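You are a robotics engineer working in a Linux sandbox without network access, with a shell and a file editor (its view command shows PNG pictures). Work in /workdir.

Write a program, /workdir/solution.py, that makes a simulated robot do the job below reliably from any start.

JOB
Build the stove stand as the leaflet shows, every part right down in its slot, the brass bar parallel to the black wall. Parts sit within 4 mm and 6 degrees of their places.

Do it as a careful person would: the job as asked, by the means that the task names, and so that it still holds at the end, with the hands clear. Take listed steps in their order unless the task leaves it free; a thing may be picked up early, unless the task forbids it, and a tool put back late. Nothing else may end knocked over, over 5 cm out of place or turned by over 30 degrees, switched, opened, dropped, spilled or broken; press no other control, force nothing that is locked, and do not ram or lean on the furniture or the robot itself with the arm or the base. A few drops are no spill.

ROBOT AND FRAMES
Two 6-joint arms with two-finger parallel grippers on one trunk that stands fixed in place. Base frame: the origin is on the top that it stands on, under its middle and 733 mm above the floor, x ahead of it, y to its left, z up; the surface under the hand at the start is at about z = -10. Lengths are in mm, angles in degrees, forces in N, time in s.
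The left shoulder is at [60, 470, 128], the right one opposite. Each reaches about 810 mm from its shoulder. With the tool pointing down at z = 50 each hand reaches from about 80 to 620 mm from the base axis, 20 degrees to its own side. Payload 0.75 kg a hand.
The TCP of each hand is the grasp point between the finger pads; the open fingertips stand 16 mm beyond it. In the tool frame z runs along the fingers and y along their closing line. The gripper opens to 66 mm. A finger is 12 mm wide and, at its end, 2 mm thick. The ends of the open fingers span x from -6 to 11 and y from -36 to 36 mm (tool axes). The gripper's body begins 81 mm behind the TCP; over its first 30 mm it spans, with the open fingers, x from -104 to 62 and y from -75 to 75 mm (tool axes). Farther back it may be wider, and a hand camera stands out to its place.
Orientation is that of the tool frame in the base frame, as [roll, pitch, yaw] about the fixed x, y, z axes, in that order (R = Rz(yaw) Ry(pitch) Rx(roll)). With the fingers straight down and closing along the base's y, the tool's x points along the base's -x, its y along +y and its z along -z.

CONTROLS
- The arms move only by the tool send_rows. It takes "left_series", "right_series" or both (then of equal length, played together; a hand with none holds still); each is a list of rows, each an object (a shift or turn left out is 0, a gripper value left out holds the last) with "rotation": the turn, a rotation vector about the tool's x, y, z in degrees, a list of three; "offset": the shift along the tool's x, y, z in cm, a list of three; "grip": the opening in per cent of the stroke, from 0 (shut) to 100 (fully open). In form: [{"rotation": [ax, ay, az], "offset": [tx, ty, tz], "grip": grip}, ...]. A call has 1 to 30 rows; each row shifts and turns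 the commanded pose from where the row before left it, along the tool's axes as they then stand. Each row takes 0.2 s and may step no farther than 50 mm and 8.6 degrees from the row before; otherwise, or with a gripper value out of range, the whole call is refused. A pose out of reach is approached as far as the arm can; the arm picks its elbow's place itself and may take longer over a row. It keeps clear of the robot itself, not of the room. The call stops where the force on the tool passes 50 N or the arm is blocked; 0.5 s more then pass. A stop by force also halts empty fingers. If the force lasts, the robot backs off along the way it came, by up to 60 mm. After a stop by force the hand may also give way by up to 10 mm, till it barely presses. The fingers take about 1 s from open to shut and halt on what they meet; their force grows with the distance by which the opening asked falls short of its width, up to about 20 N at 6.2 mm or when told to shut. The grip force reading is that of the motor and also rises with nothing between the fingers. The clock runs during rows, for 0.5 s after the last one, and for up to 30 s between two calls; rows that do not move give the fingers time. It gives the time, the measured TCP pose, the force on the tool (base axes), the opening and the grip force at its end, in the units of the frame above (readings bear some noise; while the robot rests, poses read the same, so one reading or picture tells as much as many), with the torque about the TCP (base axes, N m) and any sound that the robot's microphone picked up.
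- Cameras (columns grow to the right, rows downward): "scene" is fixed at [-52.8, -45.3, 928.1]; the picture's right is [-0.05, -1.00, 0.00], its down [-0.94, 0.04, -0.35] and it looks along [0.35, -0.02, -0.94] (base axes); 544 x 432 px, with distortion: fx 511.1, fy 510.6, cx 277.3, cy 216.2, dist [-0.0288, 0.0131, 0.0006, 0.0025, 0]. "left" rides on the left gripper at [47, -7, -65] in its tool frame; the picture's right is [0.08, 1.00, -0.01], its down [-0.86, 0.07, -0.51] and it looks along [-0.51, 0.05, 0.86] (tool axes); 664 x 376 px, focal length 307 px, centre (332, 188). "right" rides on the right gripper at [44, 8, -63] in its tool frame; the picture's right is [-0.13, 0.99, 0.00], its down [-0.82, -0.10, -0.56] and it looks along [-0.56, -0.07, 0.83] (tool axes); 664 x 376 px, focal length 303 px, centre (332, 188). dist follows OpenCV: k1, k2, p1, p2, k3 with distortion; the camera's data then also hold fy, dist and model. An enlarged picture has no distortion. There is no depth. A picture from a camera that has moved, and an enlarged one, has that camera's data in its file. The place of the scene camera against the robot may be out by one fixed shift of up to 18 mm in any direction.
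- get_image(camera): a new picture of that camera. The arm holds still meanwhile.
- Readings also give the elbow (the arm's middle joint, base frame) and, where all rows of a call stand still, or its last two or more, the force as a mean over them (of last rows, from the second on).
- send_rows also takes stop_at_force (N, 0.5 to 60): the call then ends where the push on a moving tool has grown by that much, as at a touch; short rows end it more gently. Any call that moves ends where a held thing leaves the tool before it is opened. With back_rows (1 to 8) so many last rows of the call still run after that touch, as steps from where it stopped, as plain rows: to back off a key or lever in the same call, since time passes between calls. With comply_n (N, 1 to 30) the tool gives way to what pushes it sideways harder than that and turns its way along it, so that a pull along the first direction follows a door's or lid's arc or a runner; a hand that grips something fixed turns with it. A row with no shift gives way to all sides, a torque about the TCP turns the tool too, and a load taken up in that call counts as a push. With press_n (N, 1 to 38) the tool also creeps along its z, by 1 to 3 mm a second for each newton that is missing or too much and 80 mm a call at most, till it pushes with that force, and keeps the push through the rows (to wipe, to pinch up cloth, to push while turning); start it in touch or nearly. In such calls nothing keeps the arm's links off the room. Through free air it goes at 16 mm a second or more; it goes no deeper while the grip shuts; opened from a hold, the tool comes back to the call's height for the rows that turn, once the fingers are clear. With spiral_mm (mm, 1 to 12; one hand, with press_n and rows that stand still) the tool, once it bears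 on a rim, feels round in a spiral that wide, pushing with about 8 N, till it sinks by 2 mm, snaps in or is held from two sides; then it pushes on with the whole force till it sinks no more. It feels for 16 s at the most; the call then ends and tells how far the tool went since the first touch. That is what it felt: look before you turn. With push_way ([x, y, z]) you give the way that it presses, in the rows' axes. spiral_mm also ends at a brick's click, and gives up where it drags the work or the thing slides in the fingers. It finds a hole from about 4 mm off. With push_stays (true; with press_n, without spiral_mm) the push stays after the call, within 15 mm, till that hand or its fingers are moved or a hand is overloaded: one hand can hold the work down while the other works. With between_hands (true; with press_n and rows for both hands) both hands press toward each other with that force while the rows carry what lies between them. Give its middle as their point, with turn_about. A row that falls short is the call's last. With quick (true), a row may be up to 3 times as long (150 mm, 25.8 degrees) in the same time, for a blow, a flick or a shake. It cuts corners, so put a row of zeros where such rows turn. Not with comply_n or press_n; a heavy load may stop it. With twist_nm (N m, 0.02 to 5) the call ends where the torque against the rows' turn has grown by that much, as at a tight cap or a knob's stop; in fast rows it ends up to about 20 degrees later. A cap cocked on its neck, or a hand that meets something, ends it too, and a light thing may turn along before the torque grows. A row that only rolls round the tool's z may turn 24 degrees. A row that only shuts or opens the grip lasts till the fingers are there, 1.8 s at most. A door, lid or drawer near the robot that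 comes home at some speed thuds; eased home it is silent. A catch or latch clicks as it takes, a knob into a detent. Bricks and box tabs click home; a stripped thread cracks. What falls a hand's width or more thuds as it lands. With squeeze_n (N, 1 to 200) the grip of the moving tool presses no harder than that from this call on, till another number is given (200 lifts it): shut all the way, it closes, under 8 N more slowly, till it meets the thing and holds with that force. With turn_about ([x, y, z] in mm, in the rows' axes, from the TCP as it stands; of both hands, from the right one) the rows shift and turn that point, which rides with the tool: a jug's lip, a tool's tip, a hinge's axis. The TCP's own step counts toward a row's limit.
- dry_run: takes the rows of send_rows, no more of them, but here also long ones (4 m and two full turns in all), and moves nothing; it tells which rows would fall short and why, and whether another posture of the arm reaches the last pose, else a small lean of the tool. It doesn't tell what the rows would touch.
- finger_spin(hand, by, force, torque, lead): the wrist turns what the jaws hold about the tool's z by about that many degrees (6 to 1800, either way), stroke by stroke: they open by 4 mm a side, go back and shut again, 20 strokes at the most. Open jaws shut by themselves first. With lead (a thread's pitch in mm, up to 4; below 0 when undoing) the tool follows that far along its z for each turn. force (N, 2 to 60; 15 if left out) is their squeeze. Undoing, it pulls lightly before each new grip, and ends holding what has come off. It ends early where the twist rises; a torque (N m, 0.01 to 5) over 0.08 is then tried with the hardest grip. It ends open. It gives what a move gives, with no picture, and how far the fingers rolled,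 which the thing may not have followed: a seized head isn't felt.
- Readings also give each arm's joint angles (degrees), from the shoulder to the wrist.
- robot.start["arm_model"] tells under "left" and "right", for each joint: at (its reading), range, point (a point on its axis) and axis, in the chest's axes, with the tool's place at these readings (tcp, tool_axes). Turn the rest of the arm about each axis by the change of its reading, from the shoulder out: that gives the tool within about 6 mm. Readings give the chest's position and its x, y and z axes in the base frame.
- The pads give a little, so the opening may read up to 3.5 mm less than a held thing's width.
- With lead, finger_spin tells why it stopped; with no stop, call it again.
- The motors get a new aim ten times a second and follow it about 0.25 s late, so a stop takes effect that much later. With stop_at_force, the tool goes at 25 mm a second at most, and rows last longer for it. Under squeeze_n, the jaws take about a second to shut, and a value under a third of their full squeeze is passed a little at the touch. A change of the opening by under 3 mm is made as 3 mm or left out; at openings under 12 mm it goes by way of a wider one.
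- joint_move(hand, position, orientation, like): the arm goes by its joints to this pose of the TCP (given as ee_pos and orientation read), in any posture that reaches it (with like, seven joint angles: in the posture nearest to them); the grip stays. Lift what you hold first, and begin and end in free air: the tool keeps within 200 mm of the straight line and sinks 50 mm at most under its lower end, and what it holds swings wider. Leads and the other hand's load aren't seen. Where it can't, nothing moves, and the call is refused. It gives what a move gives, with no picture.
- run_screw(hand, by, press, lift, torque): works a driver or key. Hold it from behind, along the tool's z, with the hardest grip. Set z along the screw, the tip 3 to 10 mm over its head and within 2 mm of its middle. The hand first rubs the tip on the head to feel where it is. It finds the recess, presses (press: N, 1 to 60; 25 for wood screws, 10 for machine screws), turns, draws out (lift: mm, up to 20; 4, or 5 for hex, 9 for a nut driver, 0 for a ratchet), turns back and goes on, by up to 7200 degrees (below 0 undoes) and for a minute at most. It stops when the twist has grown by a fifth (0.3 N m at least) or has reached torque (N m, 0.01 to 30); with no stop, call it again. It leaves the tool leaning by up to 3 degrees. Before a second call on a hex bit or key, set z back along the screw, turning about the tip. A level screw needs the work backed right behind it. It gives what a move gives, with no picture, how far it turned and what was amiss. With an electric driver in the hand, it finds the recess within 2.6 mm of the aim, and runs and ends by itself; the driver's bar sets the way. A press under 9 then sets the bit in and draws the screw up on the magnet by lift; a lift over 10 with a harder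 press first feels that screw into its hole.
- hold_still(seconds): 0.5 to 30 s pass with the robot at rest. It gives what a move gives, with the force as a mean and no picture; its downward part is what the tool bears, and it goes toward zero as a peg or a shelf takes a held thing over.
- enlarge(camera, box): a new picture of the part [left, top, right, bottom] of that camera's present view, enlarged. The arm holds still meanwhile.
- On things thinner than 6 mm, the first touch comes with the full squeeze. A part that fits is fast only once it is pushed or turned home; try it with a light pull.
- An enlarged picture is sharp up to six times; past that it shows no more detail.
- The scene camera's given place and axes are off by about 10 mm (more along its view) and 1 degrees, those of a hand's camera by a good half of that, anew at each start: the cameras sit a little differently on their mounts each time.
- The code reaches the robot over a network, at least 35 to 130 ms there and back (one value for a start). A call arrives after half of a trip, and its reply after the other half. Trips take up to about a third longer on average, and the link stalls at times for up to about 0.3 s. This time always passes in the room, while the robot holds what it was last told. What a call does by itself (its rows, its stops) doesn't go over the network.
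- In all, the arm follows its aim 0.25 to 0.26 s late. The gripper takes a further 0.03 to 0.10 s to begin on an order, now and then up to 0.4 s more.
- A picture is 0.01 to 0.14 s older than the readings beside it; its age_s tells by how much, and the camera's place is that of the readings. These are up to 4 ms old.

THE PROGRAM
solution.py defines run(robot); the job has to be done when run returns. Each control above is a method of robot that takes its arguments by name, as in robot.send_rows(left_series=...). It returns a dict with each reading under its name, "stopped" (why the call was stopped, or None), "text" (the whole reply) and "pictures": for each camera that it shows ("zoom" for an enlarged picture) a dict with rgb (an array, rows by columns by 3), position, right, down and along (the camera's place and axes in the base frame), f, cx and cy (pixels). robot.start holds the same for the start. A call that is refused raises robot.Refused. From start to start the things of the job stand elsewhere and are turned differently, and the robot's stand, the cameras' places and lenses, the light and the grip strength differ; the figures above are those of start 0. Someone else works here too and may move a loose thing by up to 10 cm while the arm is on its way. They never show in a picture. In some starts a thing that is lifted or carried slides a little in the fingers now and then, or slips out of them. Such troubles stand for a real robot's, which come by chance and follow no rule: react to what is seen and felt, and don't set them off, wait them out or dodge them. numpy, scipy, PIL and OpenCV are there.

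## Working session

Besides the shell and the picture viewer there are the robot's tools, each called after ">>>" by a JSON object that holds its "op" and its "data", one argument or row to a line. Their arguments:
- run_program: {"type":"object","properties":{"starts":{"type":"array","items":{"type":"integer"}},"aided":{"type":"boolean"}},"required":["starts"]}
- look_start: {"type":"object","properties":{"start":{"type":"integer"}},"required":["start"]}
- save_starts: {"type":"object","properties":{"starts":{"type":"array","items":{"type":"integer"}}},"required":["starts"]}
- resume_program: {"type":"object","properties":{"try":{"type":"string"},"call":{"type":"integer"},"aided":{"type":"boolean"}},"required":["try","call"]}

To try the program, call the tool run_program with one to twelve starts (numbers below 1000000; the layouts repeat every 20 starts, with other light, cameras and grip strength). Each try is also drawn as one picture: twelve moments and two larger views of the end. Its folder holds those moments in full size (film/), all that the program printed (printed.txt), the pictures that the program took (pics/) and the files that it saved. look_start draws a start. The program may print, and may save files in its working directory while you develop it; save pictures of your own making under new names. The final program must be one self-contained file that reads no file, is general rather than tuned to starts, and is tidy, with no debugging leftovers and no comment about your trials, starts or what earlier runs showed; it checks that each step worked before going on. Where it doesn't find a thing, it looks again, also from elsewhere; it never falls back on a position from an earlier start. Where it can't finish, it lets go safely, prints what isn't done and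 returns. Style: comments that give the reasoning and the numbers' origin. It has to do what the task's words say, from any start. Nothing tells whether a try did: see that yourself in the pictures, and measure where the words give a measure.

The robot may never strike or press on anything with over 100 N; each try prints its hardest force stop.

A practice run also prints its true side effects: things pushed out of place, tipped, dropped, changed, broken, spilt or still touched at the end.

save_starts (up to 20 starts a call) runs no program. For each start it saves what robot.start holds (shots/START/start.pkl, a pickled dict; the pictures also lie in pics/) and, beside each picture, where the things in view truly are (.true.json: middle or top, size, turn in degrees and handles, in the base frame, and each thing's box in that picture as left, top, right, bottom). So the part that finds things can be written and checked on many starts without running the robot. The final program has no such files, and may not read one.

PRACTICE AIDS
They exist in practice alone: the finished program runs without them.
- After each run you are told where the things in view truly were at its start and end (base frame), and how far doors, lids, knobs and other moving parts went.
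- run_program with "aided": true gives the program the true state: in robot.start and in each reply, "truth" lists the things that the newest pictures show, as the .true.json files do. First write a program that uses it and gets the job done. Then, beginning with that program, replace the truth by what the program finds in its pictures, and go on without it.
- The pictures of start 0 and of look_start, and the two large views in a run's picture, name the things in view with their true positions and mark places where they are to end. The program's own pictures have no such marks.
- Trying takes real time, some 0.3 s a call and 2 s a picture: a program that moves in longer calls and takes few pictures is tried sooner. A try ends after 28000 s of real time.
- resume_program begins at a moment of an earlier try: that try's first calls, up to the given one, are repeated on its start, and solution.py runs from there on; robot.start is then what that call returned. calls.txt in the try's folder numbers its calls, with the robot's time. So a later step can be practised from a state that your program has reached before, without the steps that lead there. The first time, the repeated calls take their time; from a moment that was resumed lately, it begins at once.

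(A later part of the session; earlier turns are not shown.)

>>> {"op": "run_program", "data": {
  "starts": [60,62,63,64,65,66,69,70]
}}

```text
start 60: the program ran to its end; ended at 180 s after 88 calls; force stops 0; side effects: none; picture: runs/032_start60/film.png
truly, at the start (base frame, mm): cast foot middle [267.0, -64.0, 1.0], turned 10.0 degrees; grooved post middle [365.0, 222.0, 36.0], turned 96.0 degrees; grooved post middle [369.0, 178.0, 36.0], turned 96.0 degrees; grooved post middle [373.0, 135.0, 36.0], turned -172.0 degrees; grooved post middle [378.0, 91.0, 36.0], turned -82.0 degrees; vented wall middle [348.0, -411.0, 26.0], turned 164.0 degrees; vented wall middle [357.0, -379.0, 26.0], turned 164.0 degrees; vented wall middle [366.0, -347.0, 26.0], turned 164.0 degrees; port wall middle [375.0, -317.0, 26.0], turned 164.0 degrees; brass cross bar middle [394.0, -252.0, 10.0], turned 164.0 degrees; steel cross bar middle [385.0, -283.0, 10.0], turned 164.0 degrees; leaflet middle [538.0, 54.0, 115.0], turned -91.0 degrees; post holder middle [371.0, 156.0, 0.0], turned -84.0 degrees; plate holder middle [371.0, -331.0, -1.0], turned -106.0 degrees
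truly, at the end (base frame, mm): cast foot middle [209.0, -127.0, 1.0], turned 10.0 degrees; priming dish middle [171.0, 223.0, -3.0], turned 68.0 degrees; purple burner middle [170.0, 85.0, 6.0], turned 158.0 degrees; grooved post middle [365.0, 222.0, 36.0], turned 96.0 degrees; grooved post middle [369.0, 178.0, 36.0], turned 96.0 degrees; grooved post middle [373.0, 135.0, 36.0], turned -172.0 degrees; grooved post middle [378.0, 91.0, 36.0], turned -82.0 degrees; vented wall middle [348.0, -411.0, 26.0], turned 164.0 degrees; vented wall middle [357.0, -379.0, 26.0], turned 164.0 degrees; vented wall middle [366.0, -347.0, 26.0], turned 164.0 degrees; port wall middle [375.0, -317.0, 26.0], turned 164.0 degrees; brass cross bar middle [394.0, -252.0, 10.0], turned 164.0 degrees; steel cross bar middle [385.0, -283.0, 10.0], turned 164.0 degrees; plate holder middle [371.0, -331.0, -1.0], turned -106.0 degrees
Not done: the foot isn't where it should be.
Parts still to be fitted: dish, burner, post, post, post, post, red wall, red wall, red wall, black wall, brass bar, steel bar

start 62: the program ran to its end; ended at 657 s after 346 calls; force stops 5, the hardest at 77 N; side effects: ss bar0 on the floor; picture: runs/032_start62/film.png
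truly, at the start (base frame, mm): cast foot middle [270.0, 16.0, 8.0], turned 4.0 degrees; priming dish middle [509.0, 213.0, 4.0], turned -127.0 degrees; purple burner middle [225.0, 238.0, 15.0], turned 58.0 degrees; grooved post middle [392.0, 328.0, 50.0], turned -11.0 degrees; grooved post middle [376.0, 280.0, 50.0], turned 72.0 degrees; grooved post middle [360.0, 231.0, 50.0], turned 72.0 degrees; grooved post middle [345.0, 182.0, 50.0], turned 72.0 degrees; vented wall middle [266.0, -334.0, 38.0], turned -167.0 degrees; vented wall middle [258.0, -297.0, 38.0], turned -167.0 degrees; vented wall middle [249.0, -259.0, 38.0], turned -167.0 degrees; port wall middle [241.0, -223.0, 38.0], turned -167.0 degrees; brass cross bar middle [223.0, -145.0, 20.0], turned -167.0 degrees; steel cross bar middle [231.0, -183.0, 20.0], turned -167.0 degrees; post holder middle [368.0, 255.0, 7.0], turned -108.0 degrees; plate holder middle [245.0, -240.0, 6.0], turned -77.0 degrees; leaflet middle [575.0, -70.0, 128.0], turned -103.0 degrees
truly, at the end (base frame, mm): cast foot middle [264.0, -11.0, 8.0], turned 3.0 degrees; priming dish middle [509.0, 213.0, 4.0], turned -127.0 degrees; purple burner middle [225.0, 238.0, 15.0], turned 58.0 degrees; grooved post middle [392.0, 328.0, 50.0], turned -11.0 degrees; grooved post middle [376.0, 280.0, 50.0], turned 72.0 degrees; grooved post middle [360.0, 231.0, 50.0], turned 72.0 degrees; grooved post middle [345.0, 182.0, 50.0], turned 72.0 degrees; vented wall middle [268.0, -332.0, 38.0], turned -167.0 degrees; vented wall middle [260.0, -294.0, 38.0], turned -167.0 degrees; vented wall middle [251.0, -257.0, 38.0], turned -167.0 degrees; port wall middle [242.0, -214.0, 38.0], turned -167.0 degrees; steel cross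 bar middle [381.0, -210.0, 8.0], turned 171.0 degrees; post holder middle [368.0, 255.0, 7.0], turned -108.0 degrees; plate holder middle [246.0, -235.0, 6.0], turned -77.0 degrees
Not done: stopped in row 15 (right hand): the force on the tool passed its limit at 76 N (the readings are from after the stop).
Parts still to be fitted: dish, burner, post, post, post, post, red wall, red wall, red wall, black wall, brass bar, steel bar

start 63: the program ran to its end; ended at 879 s after 399 calls; force stops 0; side effects: ss bar0 on the floor; ss bar0 was dropped, not set down; picture: runs/032_start63/film.png
truly, at the start (base frame, mm): cast foot middle [225.0, 63.0, 10.0], turned 76.0 degrees; priming dish middle [286.0, 240.0, 6.0], turned -148.0 degrees; purple burner middle [365.0, -65.0, 16.0], turned 161.0 degrees; grooved post middle [442.0, 282.0, 51.0], turned 58.0 degrees; grooved post middle [420.0, 236.0, 51.0], turned 149.0 degrees; grooved post middle [399.0, 190.0, 51.0], turned 65.0 degrees; grooved post middle [377.0, 144.0, 51.0], turned 161.0 degrees; vented wall middle [228.0, -330.0, 39.0], turned 166.0 degrees; vented wall middle [238.0, -292.0, 39.0], turned 166.0 degrees; vented wall middle [247.0, -255.0, 39.0], turned 166.0 degrees; port wall middle [257.0, -218.0, 39.0], turned 166.0 degrees; brass cross bar middle [276.0, -143.0, 21.0], turned 166.0 degrees; steel cross bar middle [267.0, -180.0, 21.0], turned 166.0 degrees; plate holder middle [252.0, -236.0, 8.0], turned -104.0 degrees; post holder middle [409.0, 213.0, 9.0], turned -115.0 degrees; leaflet middle [648.0, 28.0, 136.0], turned -112.0 degrees
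truly, at the end (base frame, mm): cast foot middle [199.0, -13.0, 10.0], turned 80.0 degrees; priming dish middle [286.0, 240.0, 6.0], turned -148.0 degrees; purple burner middle [365.0, -65.0, 16.0], turned 161.0 degrees; grooved post middle [442.0, 282.0, 51.0], turned 58.0 degrees; grooved post middle [420.0, 236.0, 51.0], turned 149.0 degrees; grooved post middle [399.0, 190.0, 51.0], turned 65.0 degrees; grooved post middle [377.0, 144.0, 51.0], turned 161.0 degrees; vented wall middle [226.0, -335.0, 39.0], turned 165.0 degrees; vented wall middle [236.0, -296.0, 39.0], turned 165.0 degrees; vented wall middle [245.0, -261.0, 39.0], turned 165.0 degrees; port wall middle [255.0, -225.0, 39.0], turned 165.0 degrees; steel cross bar middle [313.0, -236.0, 29.0], turned 160.0 degrees; plate holder middle [251.0, -240.0, 8.0], turned -105.0 degrees; post holder middle [409.0, 213.0, 9.0], turned -115.0 degrees
Not done: no hand gets at the steel bar.
Parts still to be fitted: dish, burner, post, post, post, post, red wall, red wall, red wall, black wall, brass bar, steel bar

start 64: the program ran to its end; ended at 355 s after 196 calls; force stops 0; side effects: none; picture: runs/032_start64/film.png
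truly, at the start (base frame, mm): cast foot middle [233.0, 3.0, 3.0], turned -176.0 degrees; priming dish middle [430.0, 11.0, -1.0], turned -2.0 degrees; purple burner middle [227.0, 182.0, 8.0], turned -29.0 degrees; grooved post middle [328.0, 344.0, 41.0], turned 101.0 degrees; grooved post middle [337.0, 298.0, 41.0], turned 101.0 degrees; grooved post middle [346.0, 252.0, 41.0], turned -169.0 degrees; grooved post middle [354.0, 206.0, 41.0], turned 101.0 degrees; vented wall middle [246.0, -305.0, 30.0], turned 148.0 degrees; vented wall middle [264.0, -274.0, 30.0], turned 148.0 degrees; vented wall middle [283.0, -244.0, 30.0], turned -31.0 degrees; port wall middle [301.0, -215.0, 30.0], turned 148.0 degrees; brass cross bar middle [340.0, -153.0, 13.0], turned 148.0 degrees; steel cross bar middle [321.0, -183.0, 13.0], turned 148.0 degrees; plate holder middle [293.0, -229.0, 1.0], turned -122.0 degrees; leaflet middle [579.0, -78.0, 124.0], turned -100.0 degrees; post holder middle [341.0, 275.0, 2.0], turned -79.0 degrees
truly, at the end (base frame, mm): cast foot middle [233.0, 3.0, 3.0], turned -176.0 degrees; priming dish middle [430.0, 11.0, -1.0], turned -2.0 degrees; purple burner middle [227.0, 182.0, 8.0], turned -29.0 degrees; grooved post middle [328.0, 344.0, 41.0], turned 101.0 degrees; grooved post middle [337.0, 298.0, 41.0], turned 101.0 degrees; grooved post middle [346.0, 252.0, 41.0], turned -169.0 degrees; grooved post middle [354.0, 206.0, 41.0], turned 101.0 degrees; vented wall middle [242.0, -309.0, 30.0], turned 148.0 degrees; vented wall middle [261.0, -279.0, 30.0], turned 148.0 degrees; vented wall middle [279.0, -250.0, 30.0], turned -32.0 degrees; port wall middle [299.0, -218.0, 30.0], turned 148.0 degrees; brass cross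 bar middle [345.0, -144.0, 11.0], turned 151.0 degrees; steel cross bar middle [318.0, -187.0, 13.0], turned 148.0 degrees; post holder middle [341.0, 275.0, 2.0], turned -79.0 degrees; plate holder middle [290.0, -233.0, 1.0], turned -122.0 degrees
Not done: the brass bar isn't where it should be.
Parts still to be fitted: dish, burner, post, post, post, post, red wall, red wall, red wall, black wall, brass bar, steel bar

start 65: the program ran to its end; ended at 2413 s after 1090 calls; force stops 1, the hardest at 50 N; side effects: ss bar0 on the floor; ss bar1 was dropped, not set down; picture: runs/032_start65/film.png
truly, at the start (base frame, mm): cast foot middle [185.0, 61.0, 8.0], turned -69.0 degrees; priming dish middle [164.0, 254.0, 4.0], turned 169.0 degrees; purple burner middle [355.0, 39.0, 13.0], turned -81.0 degrees; grooved post middle [377.0, 327.0, 47.0], turned 77.0 degrees; grooved post middle [366.0, 280.0, 47.0], turned 77.0 degrees; grooved post middle [355.0, 233.0, 47.0], turned 77.0 degrees; grooved post middle [344.0, 186.0, 47.0], turned 161.0 degrees; vented wall middle [267.0, -311.0, 36.0], turned 166.0 degrees; vented wall middle [276.0, -276.0, 36.0], turned 166.0 degrees; vented wall middle [285.0, -240.0, 36.0], turned 166.0 degrees; port wall middle [294.0, -205.0, 36.0], turned 166.0 degrees; brass cross bar middle [312.0, -134.0, 18.0], turned 166.0 degrees; steel cross bar middle [303.0, -169.0, 18.0], turned 166.0 degrees; plate holder middle [289.0, -222.0, 6.0], turned -104.0 degrees; post holder middle [360.0, 257.0, 7.0], turned -103.0 degrees; leaflet middle [586.0, 136.0, 125.0], turned -93.0 degrees
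truly, at the end (base frame, mm): cast foot middle [178.0, 31.0, 8.0], turned -67.0 degrees; priming dish middle [164.0, 254.0, 4.0], turned 169.0 degrees; purple burner middle [355.0, 39.0, 13.0], turned -81.0 degrees; grooved post middle [377.0, 327.0, 47.0], turned 77.0 degrees; grooved post middle [366.0, 280.0, 47.0], turned 77.0 degrees; grooved post middle [355.0, 233.0, 47.0], turned 77.0 degrees; grooved post middle [344.0, 186.0, 47.0], turned 161.0 degrees; vented wall middle [264.0, -322.0, 36.0], turned 166.0 degrees; vented wall middle [273.0, -286.0, 36.0], turned 166.0 degrees; vented wall middle [282.0, -250.0, 36.0], turned 166.0 degrees; port wall middle [292.0, -210.0, 36.0], turned 166.0 degrees; brass cross bar middle [127.0, -490.0, -732.0], turned 111.0 degrees; steel cross bar middle [338.0, -215.0, 26.0], turned 162.0 degrees; post holder middle [360.0, 257.0, 7.0], turned -103.0 degrees; plate holder middle [287.0, -231.0, 6.0], turned -104.0 degrees
Not done: the steel bar isn't where it should be.
Parts still to be fitted: dish, burner, post, post, post, post, red wall, red wall, red wall, black wall, brass bar, steel bar

start 66: the program ran to its end; ended at 360 s after 173 calls; force stops 1, the hardest at 54 N; side effects: none; picture: runs/032_start66/film.png
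truly, at the start (base frame, mm): cast foot middle [276.0, 18.0, 5.0], turned 22.0 degrees; priming dish middle [388.0, 102.0, 1.0], turned 10.0 degrees; purple burner middle [150.0, 275.0, 11.0], turned -116.0 degrees; grooved post middle [348.0, 326.0, 46.0], turned 104.0 degrees; grooved post middle [360.0, 277.0, 46.0], turned 104.0 degrees; grooved post middle [373.0, 228.0, 46.0], turned 104.0 degrees; grooved post middle [385.0, 178.0, 46.0], turned -161.0 degrees; vented wall middle [414.0, -363.0, 34.0], turned -143.0 degrees; vented wall middle [391.0, -331.0, 34.0], turned -143.0 degrees; vented wall middle [368.0, -300.0, 34.0], turned -143.0 degrees; port wall middle [345.0, -269.0, 34.0], turned -143.0 degrees; brass cross bar middle [299.0, -207.0, 16.0], turned -143.0 degrees; steel cross bar middle [322.0, -238.0, 16.0], turned -143.0 degrees; plate holder middle [356.0, -285.0, 3.0], turned -53.0 degrees; post holder middle [366.0, 252.0, 4.0], turned -76.0 degrees; leaflet middle [699.0, -8.0, 140.0], turned -77.0 degrees
truly, at the end (base frame, mm): cast foot middle [276.0, 18.0, 5.0], turned 22.0 degrees; priming dish middle [388.0, 102.0, 1.0], turned 10.0 degrees; purple burner middle [150.0, 275.0, 11.0], turned -116.0 degrees; grooved post middle [348.0, 326.0, 46.0], turned 104.0 degrees; grooved post middle [360.0, 277.0, 46.0], turned 104.0 degrees; grooved post middle [373.0, 228.0, 46.0], turned 104.0 degrees; grooved post middle [385.0, 178.0, 46.0], turned -161.0 degrees; vented wall middle [440.0, -399.0, 34.0], turned -144.0 degrees; vented wall middle [418.0, -368.0, 34.0], turned -144.0 degrees; vented wall middle [395.0, -337.0, 34.0], turned -144.0 degrees; port wall middle [373.0, -305.0, 34.0], turned -144.0 degrees; brass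 cross bar middle [366.0, -275.0, 14.0], turned -144.0 degrees; steel cross bar middle [350.0, -270.0, 16.0], turned -144.0 degrees; plate holder middle [382.0, -319.0, 3.0], turned -54.0 degrees; post holder middle [366.0, 252.0, 4.0], turned -76.0 degrees
Not done: no hand gets at the brass bar.
Parts still to be fitted: dish, burner, post, post, post, post, red wall, red wall, red wall, black wall, brass bar, steel bar

start 69: the program ran to its end; ended at 702 s after 334 calls; force stops 1, the hardest at 54 N; side effects: ss bar0 on the floor; ss bar1 on the floor; ss bar1 was dropped, not set down; picture: runs/032_start69/film.png
truly, at the start (base frame, mm): cast foot middle [213.0, 0.0, 11.0], turned -172.0 degrees; priming dish middle [361.0, -4.0, 7.0], turned -85.0 degrees; purple burner middle [267.0, 259.0, 16.0], turned -92.0 degrees; grooved post middle [398.0, 334.0, 48.0], turned 87.0 degrees; grooved post middle [396.0, 288.0, 48.0], turned 87.0 degrees; grooved post middle [393.0, 242.0, 48.0], turned 87.0 degrees; grooved post middle [391.0, 196.0, 48.0], turned 87.0 degrees; vented wall middle [306.0, -317.0, 37.0], turned -168.0 degrees; vented wall middle [298.0, -283.0, 37.0], turned -168.0 degrees; vented wall middle [291.0, -249.0, 37.0], turned -168.0 degrees; port wall middle [284.0, -216.0, 37.0], turned -168.0 degrees; brass cross bar middle [269.0, -146.0, 21.0], turned -168.0 degrees; steel cross bar middle [276.0, -181.0, 21.0], turned -168.0 degrees; post holder middle [395.0, 265.0, 10.0], turned -93.0 degrees; plate holder middle [287.0, -232.0, 9.0], turned -78.0 degrees; leaflet middle [558.0, -17.0, 130.0], turned -95.0 degrees
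truly, at the end (base frame, mm): cast foot middle [213.0, 0.0, 11.0], turned -172.0 degrees; priming dish middle [361.0, -4.0, 7.0], turned -85.0 degrees; purple burner middle [267.0, 259.0, 16.0], turned -92.0 degrees; grooved post middle [398.0, 334.0, 48.0], turned 87.0 degrees; grooved post middle [396.0, 288.0, 48.0], turned 87.0 degrees; grooved post middle [393.0, 242.0, 48.0], turned 87.0 degrees; grooved post middle [391.0, 196.0, 48.0], turned 87.0 degrees; vented wall middle [317.0, -308.0, 37.0], turned -168.0 degrees; vented wall middle [309.0, -273.0, 37.0], turned -168.0 degrees; vented wall middle [302.0, -239.0, 37.0], turned -168.0 degrees; port wall middle [295.0, -205.0, 37.0], turned -168.0 degrees; steel cross bar middle [126.0, 771.0, -730.0], turned 76.0 degrees; post holder middle [395.0, 265.0, 10.0], turned -93.0 degrees; plate holder middle [298.0, -219.0, 9.0], turned -78.0 degrees; leaflet middle [558.0, -17.0, 130.0], turned -95.0 degrees

start 70: the program ran to its end; ended at 875 s after 450 calls; force stops 0; side effects: ss bar0 on the floor; ss bar0 was dropped, not set down; picture: runs/032_start70/film.png
truly, at the start (base frame, mm): cast foot middle [285.0, -26.0, 6.0], turned -69.0 degrees; priming dish middle [157.0, 220.0, 2.0], turned 36.0 degrees; purple burner middle [120.0, 23.0, 11.0], turned 19.0 degrees; grooved post middle [367.0, 311.0, 42.0], turned 79.0 degrees; grooved post middle [362.0, 267.0, 42.0], turned 83.0 degrees; grooved post middle [357.0, 223.0, 42.0], turned 83.0 degrees; grooved post middle [351.0, 178.0, 42.0], turned 83.0 degrees; vented wall middle [144.0, -344.0, 32.0], turned -179.0 degrees; vented wall middle [143.0, -311.0, 32.0], turned -179.0 degrees; vented wall middle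 [142.0, -277.0, 32.0], turned -179.0 degrees; port wall middle [141.0, -244.0, 32.0], turned -179.0 degrees; brass cross bar middle [140.0, -175.0, 15.0], turned -179.0 degrees; steel cross bar middle [140.0, -209.0, 15.0], turned -179.0 degrees; leaflet middle [512.0, -115.0, 118.0], turned -101.0 degrees; post holder middle [359.0, 245.0, 5.0], turned -97.0 degrees; plate holder middle [142.0, -260.0, 4.0], turned -89.0 degrees
truly, at the end (base frame, mm): cast foot middle [285.0, -26.0, 6.0], turned -69.0 degrees; priming dish middle [157.0, 220.0, 2.0], turned 36.0 degrees; purple burner middle [120.0, 23.0, 11.0], turned 19.0 degrees; grooved post middle [367.0, 311.0, 42.0], turned 79.0 degrees; grooved post middle [362.0, 267.0, 42.0], turned 83.0 degrees; grooved post middle [357.0, 223.0, 42.0], turned 83.0 degrees; grooved post middle [351.0, 178.0, 42.0], turned 83.0 degrees; vented wall middle [165.0, -302.0, 31.0], turned 178.0 degrees; vented wall middle [166.0, -268.0, 31.0], turned 178.0 degrees; vented wall middle [166.0, -239.0, 31.0], turned 178.0 degrees; port wall middle [168.0, -221.0, 36.0], turned 178.0 degrees; steel cross bar middle [169.0, -168.0, 15.0], turned 178.0 degrees; post holder middle [359.0, 245.0, 5.0], turned -97.0 degrees; plate holder middle [167.0, -219.0, 4.0], turned -92.0 degrees
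Not done: the plate holder isn't to be found.
Parts still to be fitted: dish, burner, post, post, post, post, red wall, red wall, red wall, black wall, brass bar, steel bar
```

```bash
cd /workdir && cat > bars.sh <<'E'
#!/bin/sh
for d in runs/$1_start$2*; do echo == $d; grep -E "TESTDROP|candidate .* bar|slot\?|TROUBLE|RAKE|raked|PINCH|pinched|HANDOVER|took|CARRIED|contrast [0-9]" $d/log.txt | grep -v "test drop" | awk '/candidate|contrast/{n++;last=$0;next} n{print n" x "last;n=0} /TROUBLE/{t=$0;sub(/^[^ ]* /,"",t);if(t==u)next;u=t} 1' | cut -c1-100 | head -${3:-28}; done
E
chmod +x bars.sh; ./bars.sh 032; tail -42 runs/032_start60/log.txt | cut -c1-150
```

```text
== runs/032_start60
== runs/032_start62
[108] TESTDROP [ 204.91 -148.07   98.51]
[122] slot? 0.49
17 x [168] contrast 1.11
[168] PINCH right [12.78  0.   16.  ] 0.33
[174] pinched 0.0 22.41 [-0.9  0.7  1. ]
[174] TROUBLE the brass bar isn't where it should be
[184] slot? 0.47
5 x [191] contrast 1.13
[191] PINCH right [12.78  0.   16.  ] 0.34
[199] pinched 21.7 22.41 [-4.  -8.7 34.9]
[202] HANDOVER 0.77 [-15.5    0.    27.71   0.     0.     0.  ]
[212] took 1.5 21.7
[217] CARRIED brass bar True
[231] TESTDROP [ 346.89 -281.58  176.95]
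17 x [307] contrast 0.01
[309] TROUBLE stopped in row 15 (right hand): the force on the tool passed its limit at 70 N (the re
[317] TROUBLE stopped in row 15 (right hand): the force on the tool passed its limit at 69 N (the re
[325] TROUBLE stopped in row 15 (right hand): the force on the tool passed its limit at 77 N (the re
[333] TROUBLE stopped in row 15 (right hand): the force on the tool passed its limit at 67 N (the re
[341] TROUBLE stopped in row 15 (right hand): the force on the tool passed its limit at 76 N (the re
== runs/032_start63
[116] TESTDROP [ 300.99 -148.3    99.06]
[131] slot? 0.49
8 x [141] contrast 0.8
[141] PINCH right [12.61  0.   16.  ] 0.36
[147] pinched 0.0 22.16 [-0.6  1.3  2.5]
[147] TROUBLE the brass bar isn't where it should be
[158] slot? 0.48
5 x [164] contrast 0.83
[164] PINCH right [12.61  0.   16.  ] 0.36
[170] pinched 21.4 22.16 [-0.1 -1.6 11.1]
[173] HANDOVER 0.53 [20.5   0.   27.58  0.    0.    0.  ]
[176] TROUBLE the brass bar doesn't show in the fingers
[181] HANDOVER 0.55 [20.5   0.   27.58  0.    0.    0.  ]
[190] took 1.4 21.3
[195] CARRIED brass bar True
[209] TESTDROP [ 374.23 -306.92  179.96]
37 x [377] contrast 0.17
[377] TROUBLE no hand gets at the steel bar
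== runs/032_start64
[86] TROUBLE the left arm didn't get through
[105] TESTDROP [ 354.17 -167.35  101.39]
[119] slot? 0.77
[128] TROUBLE the brass bar isn't where it should be
[139] slot? 0.77
[159] slot? 0.78
[179] slot? 0.78
== runs/032_start65
[109] TESTDROP [ 289.91 -131.99  118.12]
[123] slot? 0.9
[135] CARRIED brass bar True
[148] TESTDROP [ 365.04 -276.59  177.72]
76 x [351] candidate steel bar 0.61 [ 569.   -528.     89.17] [ 1. -0.  0.] 90.0
[357] TROUBLE the steel bar isn't to be found
41 x [464] contrast 0.17
[464] RAKE right [  2.84 -19.78   0.  ] 0.14
[471] raked [-1.25 -0.18 10.06  0.73  1.25 -0.37] [ 4.9  3.3 -1.5]
32 x [569] contrast 0.25
[569] RAKE right [-24.28 -31.72   0.  ] 0.26
[578] TROUBLE stopped in row 3 (right hand): the force on the tool passed its limit at 50 N (the rea
[583] RAKE right [-12.12 -15.86  -0.  ] 0.42
[586] TROUBLE the steel bar isn't where it should be
64 x [775] candidate steel bar 0.63 [ 584.   -402.     89.17] [-1.  0.  0.] -90.0
[777] TROUBLE the steel bar isn't to be found
65 x [964] contrast 0.16
[964] RAKE right [-39.99   1.02  -0.  ] 0.17
[973] raked [ 7.44  1.36 16.27  1.51  0.26 -1.34] [6.3 5.4 1.8]
39 x [1078] contrast 0.13
[1078] PINCH right [11.94  0.   16.  ] 0.34
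[1084] pinched 0.0 21.17 [-0.2  0.4  1. ]
[1084] TROUBLE the steel bar isn't where it should be
== runs/032_start66
[95] TESTDROP [ 355.83 -310.93  174.6 ]
5 x [109] contrast 0.6
[109] PINCH right [-12.69   0.    16.  ] 0.63
[129] TROUBLE stopped in row 2 (right hand): the force on the tool passed its limit at 54 N (the rea
[135] PINCH right [-12.69   0.    16.  ] 0.61
[147] pinched 8.0 22.27 [-6.8 -4.3 34.6]
[147] TROUBLE the brass bar isn't where it should be
5 x [159] contrast 0.42
[159] TROUBLE no hand gets at the brass bar
== runs/032_start69
[94] TESTDROP [ 380.23 -251.95  178.56]
6 x [112] contrast 0.7
[112] PINCH right [30.52  0.   16.  ] 0.95
[118] pinched 19.2 20.18 [ 0.8 -0.3  6.7]
[123] HANDOVER 0.48 [20.5   0.   26.55  0.    0.    0.  ]
[135] took 0.0 19.2
[137] TROUBLE the left hand missed the brass bar
[145] HANDOVER 0.47 [20.5   0.   26.55  0.    0.    0.  ]
[154] took 1.3 19.2
[159] CARRIED brass bar True
[173] TESTDROP [ 309.88 -193.7   150.72]
[187] slot? 0.59
12 x [213] contrast 0.29
[213] RAKE right [ 3.69 19.65 -0.  ] 0.18
[221] TROUBLE stopped in row 2 (right hand): the force on the tool passed its limit at 54 N (the rea
[226] RAKE right [-4.08 19.58 -0.  ] 0.2
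[235] raked [ 8.68 -9.94  0.65  1.08 -0.86 -1.  ] [ -5.4 -16.   38. ]
12 x [266] contrast 0.26
[266] PINCH right [-11.26   0.    16.  ] 0.36
[274] pinched 0.0 20.18 [-0.6 -3.  27.7]
[274] TROUBLE the steel bar isn't where it should be
[285] slot? 0.2
9 x [306] contrast 0.19
[306] PINCH right [-11.26   0.    16.  ] 0.46
[315] pinched 19.2 20.18 [-2.2 -3.  23.8]
[319] HANDOVER 0.6 [-15.5    0.    26.55   0.     0.     0.  ]
[328] took 1.3 19.2
[333] CARRIED steel bar True
== runs/032_start70
[94] TESTDROP [ 231.61 -201.63   95.11]
5 x [110] contrast 0.55
[110] PINCH right [-29.46   0.    16.  ] 0.8
[116] pinched 18.6 19.53 [ 0.2 -1.1  5.4]
[120] HANDOVER 0.59 [-15.5    0.    26.21   0.     0.     0.  ]
[129] took 1.3 18.6
[134] CARRIED brass bar True
[149] TESTDROP [ 154.75 -208.04  151.59]
[163] TROUBLE the plate holder isn't where it should be
[229] TROUBLE the plate holder isn't to be found
[72]     black wall [ 0.01  0.07 -0.07  0.12 -0.15 -0.08] sup 0.84 585
[72]     brass bar [ 0.95  0.62 -1.14 -4.17 -0.71  0.53] sup 0.36 172
[72]     black wall [ 0.28  0.    0.08  0.06 -0.39  0.05] sup 0.9 627
[72]     brass bar [-1.67 -0.62  0.98  4.29 -0.05 -0.66] sup 0.42 215
[72]     black wall [ 0.45 -0.1   0.18  0.02 -0.5  -0.07] sup 0.87 609
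[72]     brass bar [-1.62 -0.04 -0.01  2.58  0.1  -1.32] sup 0.38 190
[72]     black wall [ 0.42 -0.01 -0.43 -2.72 -0.45  0.02] sup 0.68 474
[72]     brass bar [ 0.03 -0.45  0.18 -0.93  0.07 -0.16] sup 0.73 385
[72]     black wall [ 0.78 -1.09  0.01 -2.67 -0.45 -0.25] sup 0.46 338
[72]     brass bar [ 0.27  0.03  1.07  0.21 -0.03 -0.14] sup 0.78 397
[72]     black wall [ 1.03 -0.72 -1.51 -6.43  0.19 -0.11] sup 0.27 189
[72] slots [-57, -95, -19, 19, 57, 95] [np.float64(1.1964509443305942), np.float64(1.2071670616707255), np.float64(1.255315934514258), np.float64(0.14
[72]     red wall [ 0.3  -0.1   0.2   0.03 -0.39 -0.06] sup 0.88 587
[72]     red wall [ 0.01  0.07 -0.07  0.12 -0.15 -0.08] sup 0.84 585
[72]     red wall [ 0.22 -0.02  0.08  0.04 -0.34  0.05] sup 0.92 624
[72]     black wall [ 0.03 -0.31 -0.43 -3.01 -0.19 -0.  ] sup 0.68 443
[72]     brass bar [ 0.27  0.03  1.07  0.21 -0.03 -0.14] sup 0.78 397
[72]     steel bar [ 0.04 -0.48  0.18 -1.    0.06 -0.17] sup 0.96 372
[72] route left 0 22 30
[74]     post holder [ 0.54  0.03 -0.45 -0.09 -0.05  0.06] sup 0.91 180
[74] route left 0 22 30
[76]     post holder [ 2.83  0.41  3.25 -0.34 -0.49  0.57] sup 0.9 197
[76] route left 0 22 30
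[78]     post holder [-1.53 -0.54 -1.2  -0.28 -0.03  0.32] sup 0.84 185
[78]     post [ 0.26  0.28  0.25  0.26 -0.29  1.07] sup 0.94 923
[78]     post [ 0.19  0.33  0.26  0.36 -0.27  0.19] sup 0.88 858
[78]     post [ 0.17  0.28  0.1   0.3  -0.33 -1.23] sup 0.91 888
[78]     post [ 0.11  0.07  0.01 -0.02 -0.38 -0.79] sup 0.92 896
[78] candidate burner 0.76 [176.    84.     8.53] [0. 0. 1.] 0.0
[78] route left 0 22 30
[80]     burner [ 2.73 -1.74 -3.8  -0.17  0.16 -0.  ] sup 0.94 128
[80] contrast False
[80] candidate dish 0.79 [176.   225.    -0.17] [0. 0. 1.] 0.0
[80] route left 0 22 30
[82]     dish [ 7.5  -1.74 -1.93 -0.18  0.19 -0.  ] sup 0.89 133
[82] contrast False
[82] stretch 9.3
[82] DRAG 9.3 -12 24.38 left [45.25 45.25 11.31] [-2.22 21.36  0.    0.    0.    9.47]
[82] route left 250 22 30
[86]     foot [-10.81   5.03   0.14  -0.06   0.22   0.86] sup 0.16 29
[86] route left 0 22 30
[87] route right 0 22 30
```

```bash
cd /workdir && rng(){ awk -F'[][]' -v a=$2 -v b=$3 '$2>=a && $2<=b' runs/$1/log.txt | cut -c1-135; }; rng 032_start62 123 216 | grep -v -E "route|^\[1[2-6].\]     brass bar"; echo; rng 032_start62 300 310 | grep -v "    steel"; echo; rng 032_start63 141 147;echo; rng 032_start63 173 190; echo; rng 032_start69 123 137
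```

```text
[126] candidate brass bar 0.17 [288.93 -99.65  -2.38] [ 0.1  -0.99  0.  ] 6.0
[126] candidate brass bar 0.17 [174.93 -42.65  -2.38] [ 1. -0.  0.] 90.0
[126] candidate brass bar 0.17 [ 342.93 -150.65   -2.38] [0.99 0.1  0.  ] 96.0
[126] candidate brass bar 0.82 [ 213.93 -138.65   20.02] [-0.21  0.98  0.  ] -168.0
[128] candidate brass bar 0.24 [ 252.93 -288.65   20.02] [-0.1  -0.99  0.  ] -6.0
[128] candidate brass bar 0.22 [ 159.93 -210.65   20.02] [0.98 0.21 0.  ] 102.0
[128] candidate brass bar 0.64 [ 213.93 -231.65   93.36] [ 0. -1.  0.] 0.0
[134] candidate brass bar 0.58 [ 132.93 -168.65   93.36] [0.99 0.1  0.  ] 96.0
[136] candidate brass bar 0.58 [ 168.93 -150.65   93.36] [ 0.31 -0.95  0.  ] 18.0
[160] candidate brass bar 0.35 [ -52.   -657.     -2.38] [0.1  0.99 0.  ] 174.0
[160] candidate brass bar 0.23 [482.   234.    -2.38] [-1.  0.  0.] -90.0
[160] candidate brass bar 0.22 [266.    93.    -2.38] [0. 1. 0.] 180.0
[160] candidate brass bar 0.75 [ 215.   -135.     20.02] [-0.21  0.98  0.  ] -168.0
[162] candidate brass bar 0.46 [506.   201.    20.02] [-0.95  0.31  0.  ] -108.0
[164] candidate brass bar 0.45 [ 188.   -651.      8.82] [ 0.99 -0.1   0.  ] 84.0
[166] candidate brass bar 0.56 [ 200.   -174.     93.36] [-0.31  0.95  0.  ] -162.0
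[168] contrast 1.11
[168] PINCH right [12.78  0.   16.  ] 0.33
[171]     brass bar [-21.78  -1.82  24.32 -19.74  -3.58  10.86] sup 0.89 203
[173] touch [-1.61 -0.45  4.27  0.22 -0.19 -0.19] [ 1.1 -0.5  1.6]
[174] pinched 0.0 22.41 [-0.9  0.7  1. ]
[174] TROUBLE the brass bar isn't where it should be
[178] CHECKPOINT 0 335.9
[180]     plate holder [ 1.1  -0.   -0.59  0.38  1.13  0.14] sup 0.87 435
[182]     plate holder [ 0.3  -0.12 -0.78  0.08  1.14  0.07] sup 0.87 433
[184]     plate holder [ 0.94 -0.22 -0.63  0.28  1.07  0.07] sup 0.87 436
[184]     brass bar [-1.31 -0.75 -0.11  5.01 -0.07  0.09] sup 0.39 206
[184]     brass bar [-1.26 -0.48 -0.16  1.88  0.05 -0.09] sup 0.28 149
[184]     brass bar [-1.43 -0.79  1.57  2.57 -0.08 -0.1 ] sup 0.53 431
[184] slot? 0.47
[189] candidate brass bar 0.27 [356.99  21.57  -2.38] [ 1. -0.  0.] 90.0
[189] candidate brass bar 0.22 [ 251.99 -104.43   -2.38] [ 0. -1.  0.] 0.0
[189] candidate brass bar 0.15 [ 332.99 -179.43   -2.38] [-0.91 -0.41  0.  ] -66.0
[189] candidate brass bar 0.86 [ 215.99 -137.43   20.02] [-0.21  0.98  0.  ] -168.0
[191]     brass bar [ 0.21  0.93  0.38 -0.73  1.58  0.56] sup 0.99 99
[191]     brass bar [  3.89   0.43  -7.25 -30.66   3.51   1.94] sup 0.95 269
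[191]     brass bar [ 7.45 -2.86 21.57 13.04 -2.21  8.17] sup 0.85 109
[191]     brass bar [-1.03  3.89 -2.77  0.23 -0.46  1.72] sup 0.74 87
[191]     brass bar [-1.91 -3.49 -3.78 -1.12  0.24  1.47] sup 0.75 65
[191]     brass bar [-0.73 -2.52 -0.22 12.36  1.16  0.98] sup 0.88 204
[191] contrast 1.13
[191] PINCH right [12.78  0.   16.  ] 0.34
[194]     brass bar [ -6.2  -12.01   6.16  -0.75  -1.32  -3.11] sup 0.98 256
[198] touch [ 0.45  0.56  0.47 -0.19 -0.05 -0.18] [ -5.6 -10.1  38.6]
[199] pinched 21.7 22.41 [-4.  -8.7 34.9]
[202]     brass bar [-0.21 -0.83 -4.77  0.3  -1.01  2.17] sup 0.66 92
[202]     brass bar [-3.72 -0.01 -0.19  0.07 -0.56  0.16] sup 0.92 143
[202]     brass bar [-6.33  2.39  4.88 -0.35 -0.14 -1.06] sup 0.76 123
[202] grip bar [-0.33 -0.05 -0.38  0.07  0.64  0.56] [0.66, 0.92, 0.76]
[202] HANDOVER 0.77 [-15.5    0.    27.71   0.     0.     0.  ]
[205]     brass bar [ 1.28 -0.62 -3.7   0.16 -0.91  0.18] sup 1.0 247
[207] take [ -0.67   1.49 -37.91  -0.28   1.55   0.95]
[208] take [  0.24   1.01 -18.22  -0.25   1.61   1.04]
[209] take [ -0.34  -0.18 -17.58  -0.26   1.54   1.11]
[210] take [-0.21 -0.41 -0.3  -0.22  1.6   0.93]
[211] take [ 0.33 -1.12  0.8  -0.12  1.68  0.85]
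[212] took 1.5 21.7
[215] PLAN brass bar left 0.0 1.67

[300] route right 0 22 30
[302] route right 0 22 30
[304] candidate steel bar 0.64 [ 653.   -435.     -2.38] [ 0.98 -0.21  0.  ] 78.0
[304] route right 0 22 30
[307] contrast 0.01
[307] route right 0 22 30
[308] REPLY 598.7 stopped in row 15 (right hand): the force on the tool passed its limit at 70 N (the readings are from after the stop)
[309] TROUBLE stopped in row 15 (right hand): the force on the tool passed its limit at 70 N (the readings are from after the stop)

[141]     brass bar [ -2.96 -16.05  -6.99  14.31   4.22   7.94] sup 0.81 244
[141]     brass bar [  3.46 -21.84   1.97 -19.25   4.38   4.91] sup 0.77 230
[141]     brass bar [ -4.24   0.82  34.39  13.65   0.91 -11.61] sup 0.69 182
[141]     brass bar [ 4.07 21.69  7.67 15.32 -1.71 -4.84] sup 0.66 174
[141]     brass bar [ -4.45  18.39 -10.8  -21.15  -7.63  -7.01] sup 0.74 194
[141]     brass bar [ -9.44 -11.29 -13.47  49.     4.16  14.94] sup 0.77 231
[141] contrast 0.8
[141] PINCH right [12.61  0.   16.  ] 0.36
[142] route right 0 22 30
[144]     brass bar [-13.83 -13.38   5.53  78.4   -6.21   3.32] sup 0.69 185
[146] touch [-1.13  0.1   4.05  0.17 -0.25 -0.01] [0.2 0.5 2.4]
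[147] pinched 0.0 22.16 [-0.6  1.3  2.5]
[147] TROUBLE the brass bar isn't where it should be

[173]     brass bar [ 3.57 -0.94 -3.11  0.16  1.02  2.8 ] sup 0.81 81
[173]     brass bar [-1.42 -1.82  0.76  0.13  1.92 -0.19] sup 0.92 95
[173]     brass bar [-2.33  2.52  6.08 -0.34  1.98 -0.7 ] sup 0.95 97
[173] grip bar [-0.38  0.36 -2.2   0.13 -0.21 -1.92] [0.81, 0.92, 0.95]
[173] HANDOVER 0.53 [20.5   0.   27.58  0.    0.    0.  ]
[173] route left 300 13.28 13.43
[173] route right 0 22 30
[176]     brass bar [ 0.  0. -0.  0. -0. -0.] sup 0.0 0
[176] TROUBLE the brass bar doesn't show in the fingers
[179] route right 0 22 30
[181]     brass bar [-2.71  1.36 -3.85 -0.21 -0.93  2.  ] sup 0.81 83
[181]     brass bar [ 0.93  0.8   0.44  0.09 -1.6  -0.35] sup 0.95 106
[181]     brass bar [ 3.49 -1.28  5.16  0.14 -2.02 -1.93] sup 0.79 82
[181] grip bar [-26.41   0.81  30.41   2.51 179.4   -0.13] [0.81, 0.95, 0.79]
[181] HANDOVER 0.55 [20.5   0.   27.58  0.    0.    0.  ]
[181] route left 0 22 30
[183]     brass bar [-0.12 -0.82 -2.92 -0.52  0.02 -0.08] sup 0.9 152
[185] take [ -1.02   4.15 -34.71  -0.9   -0.17   0.38]
[186] take [ -0.22   0.61 -19.13  -0.81   0.04   0.45]
[187] take [ -0.33   0.05 -17.99  -0.71  -0.02   0.38]
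[188] take [ 0.2  -0.8   0.4  -0.7   0.04  0.46]
[189] take [-0.11 -1.15  0.48 -0.6  -0.1   0.47]
[190] took 1.4 21.3

[123]     brass bar [ 2.04 -0.43 -4.28  0.17 -0.04  0.15] sup 0.48 92
[123]     brass bar [ 0.26 -1.04  0.38  0.18  0.21 -1.1 ] sup 0.55 105
[123]     brass bar [-0.51 -0.25  5.31 -0.02 -0.48  2.82] sup 0.83 162
[123] grip bar [-2.96 -0.09  1.01 -0.02  2.58  0.48] [0.48, 0.55, 0.83]
[123] HANDOVER 0.48 [20.5   0.   26.55  0.    0.    0.  ]
[123] route left 250 8.0 -9.15
[123] route right 0 22 30
[127]     brass bar [ 3.4  -6.71  1.16  0.47  0.01  0.58] sup 1.0 134
[130] take [ 110.45   95.97 -263.65  -44.07    1.67   -9.15]
[131] take [ 117.08   95.36 -260.97  -44.06    1.82   -9.22]
[132] take [ 117.08   95.36 -260.97  -44.06    1.82   -9.22]
[133] take [ 119.36   99.58 -258.88  -44.26    1.78   -9.36]
[134] take [ 119.6   102.34 -257.81  -44.26    1.68   -9.4 ]
[135] took 0.0 19.2
[137] TROUBLE the left hand missed the brass bar
```

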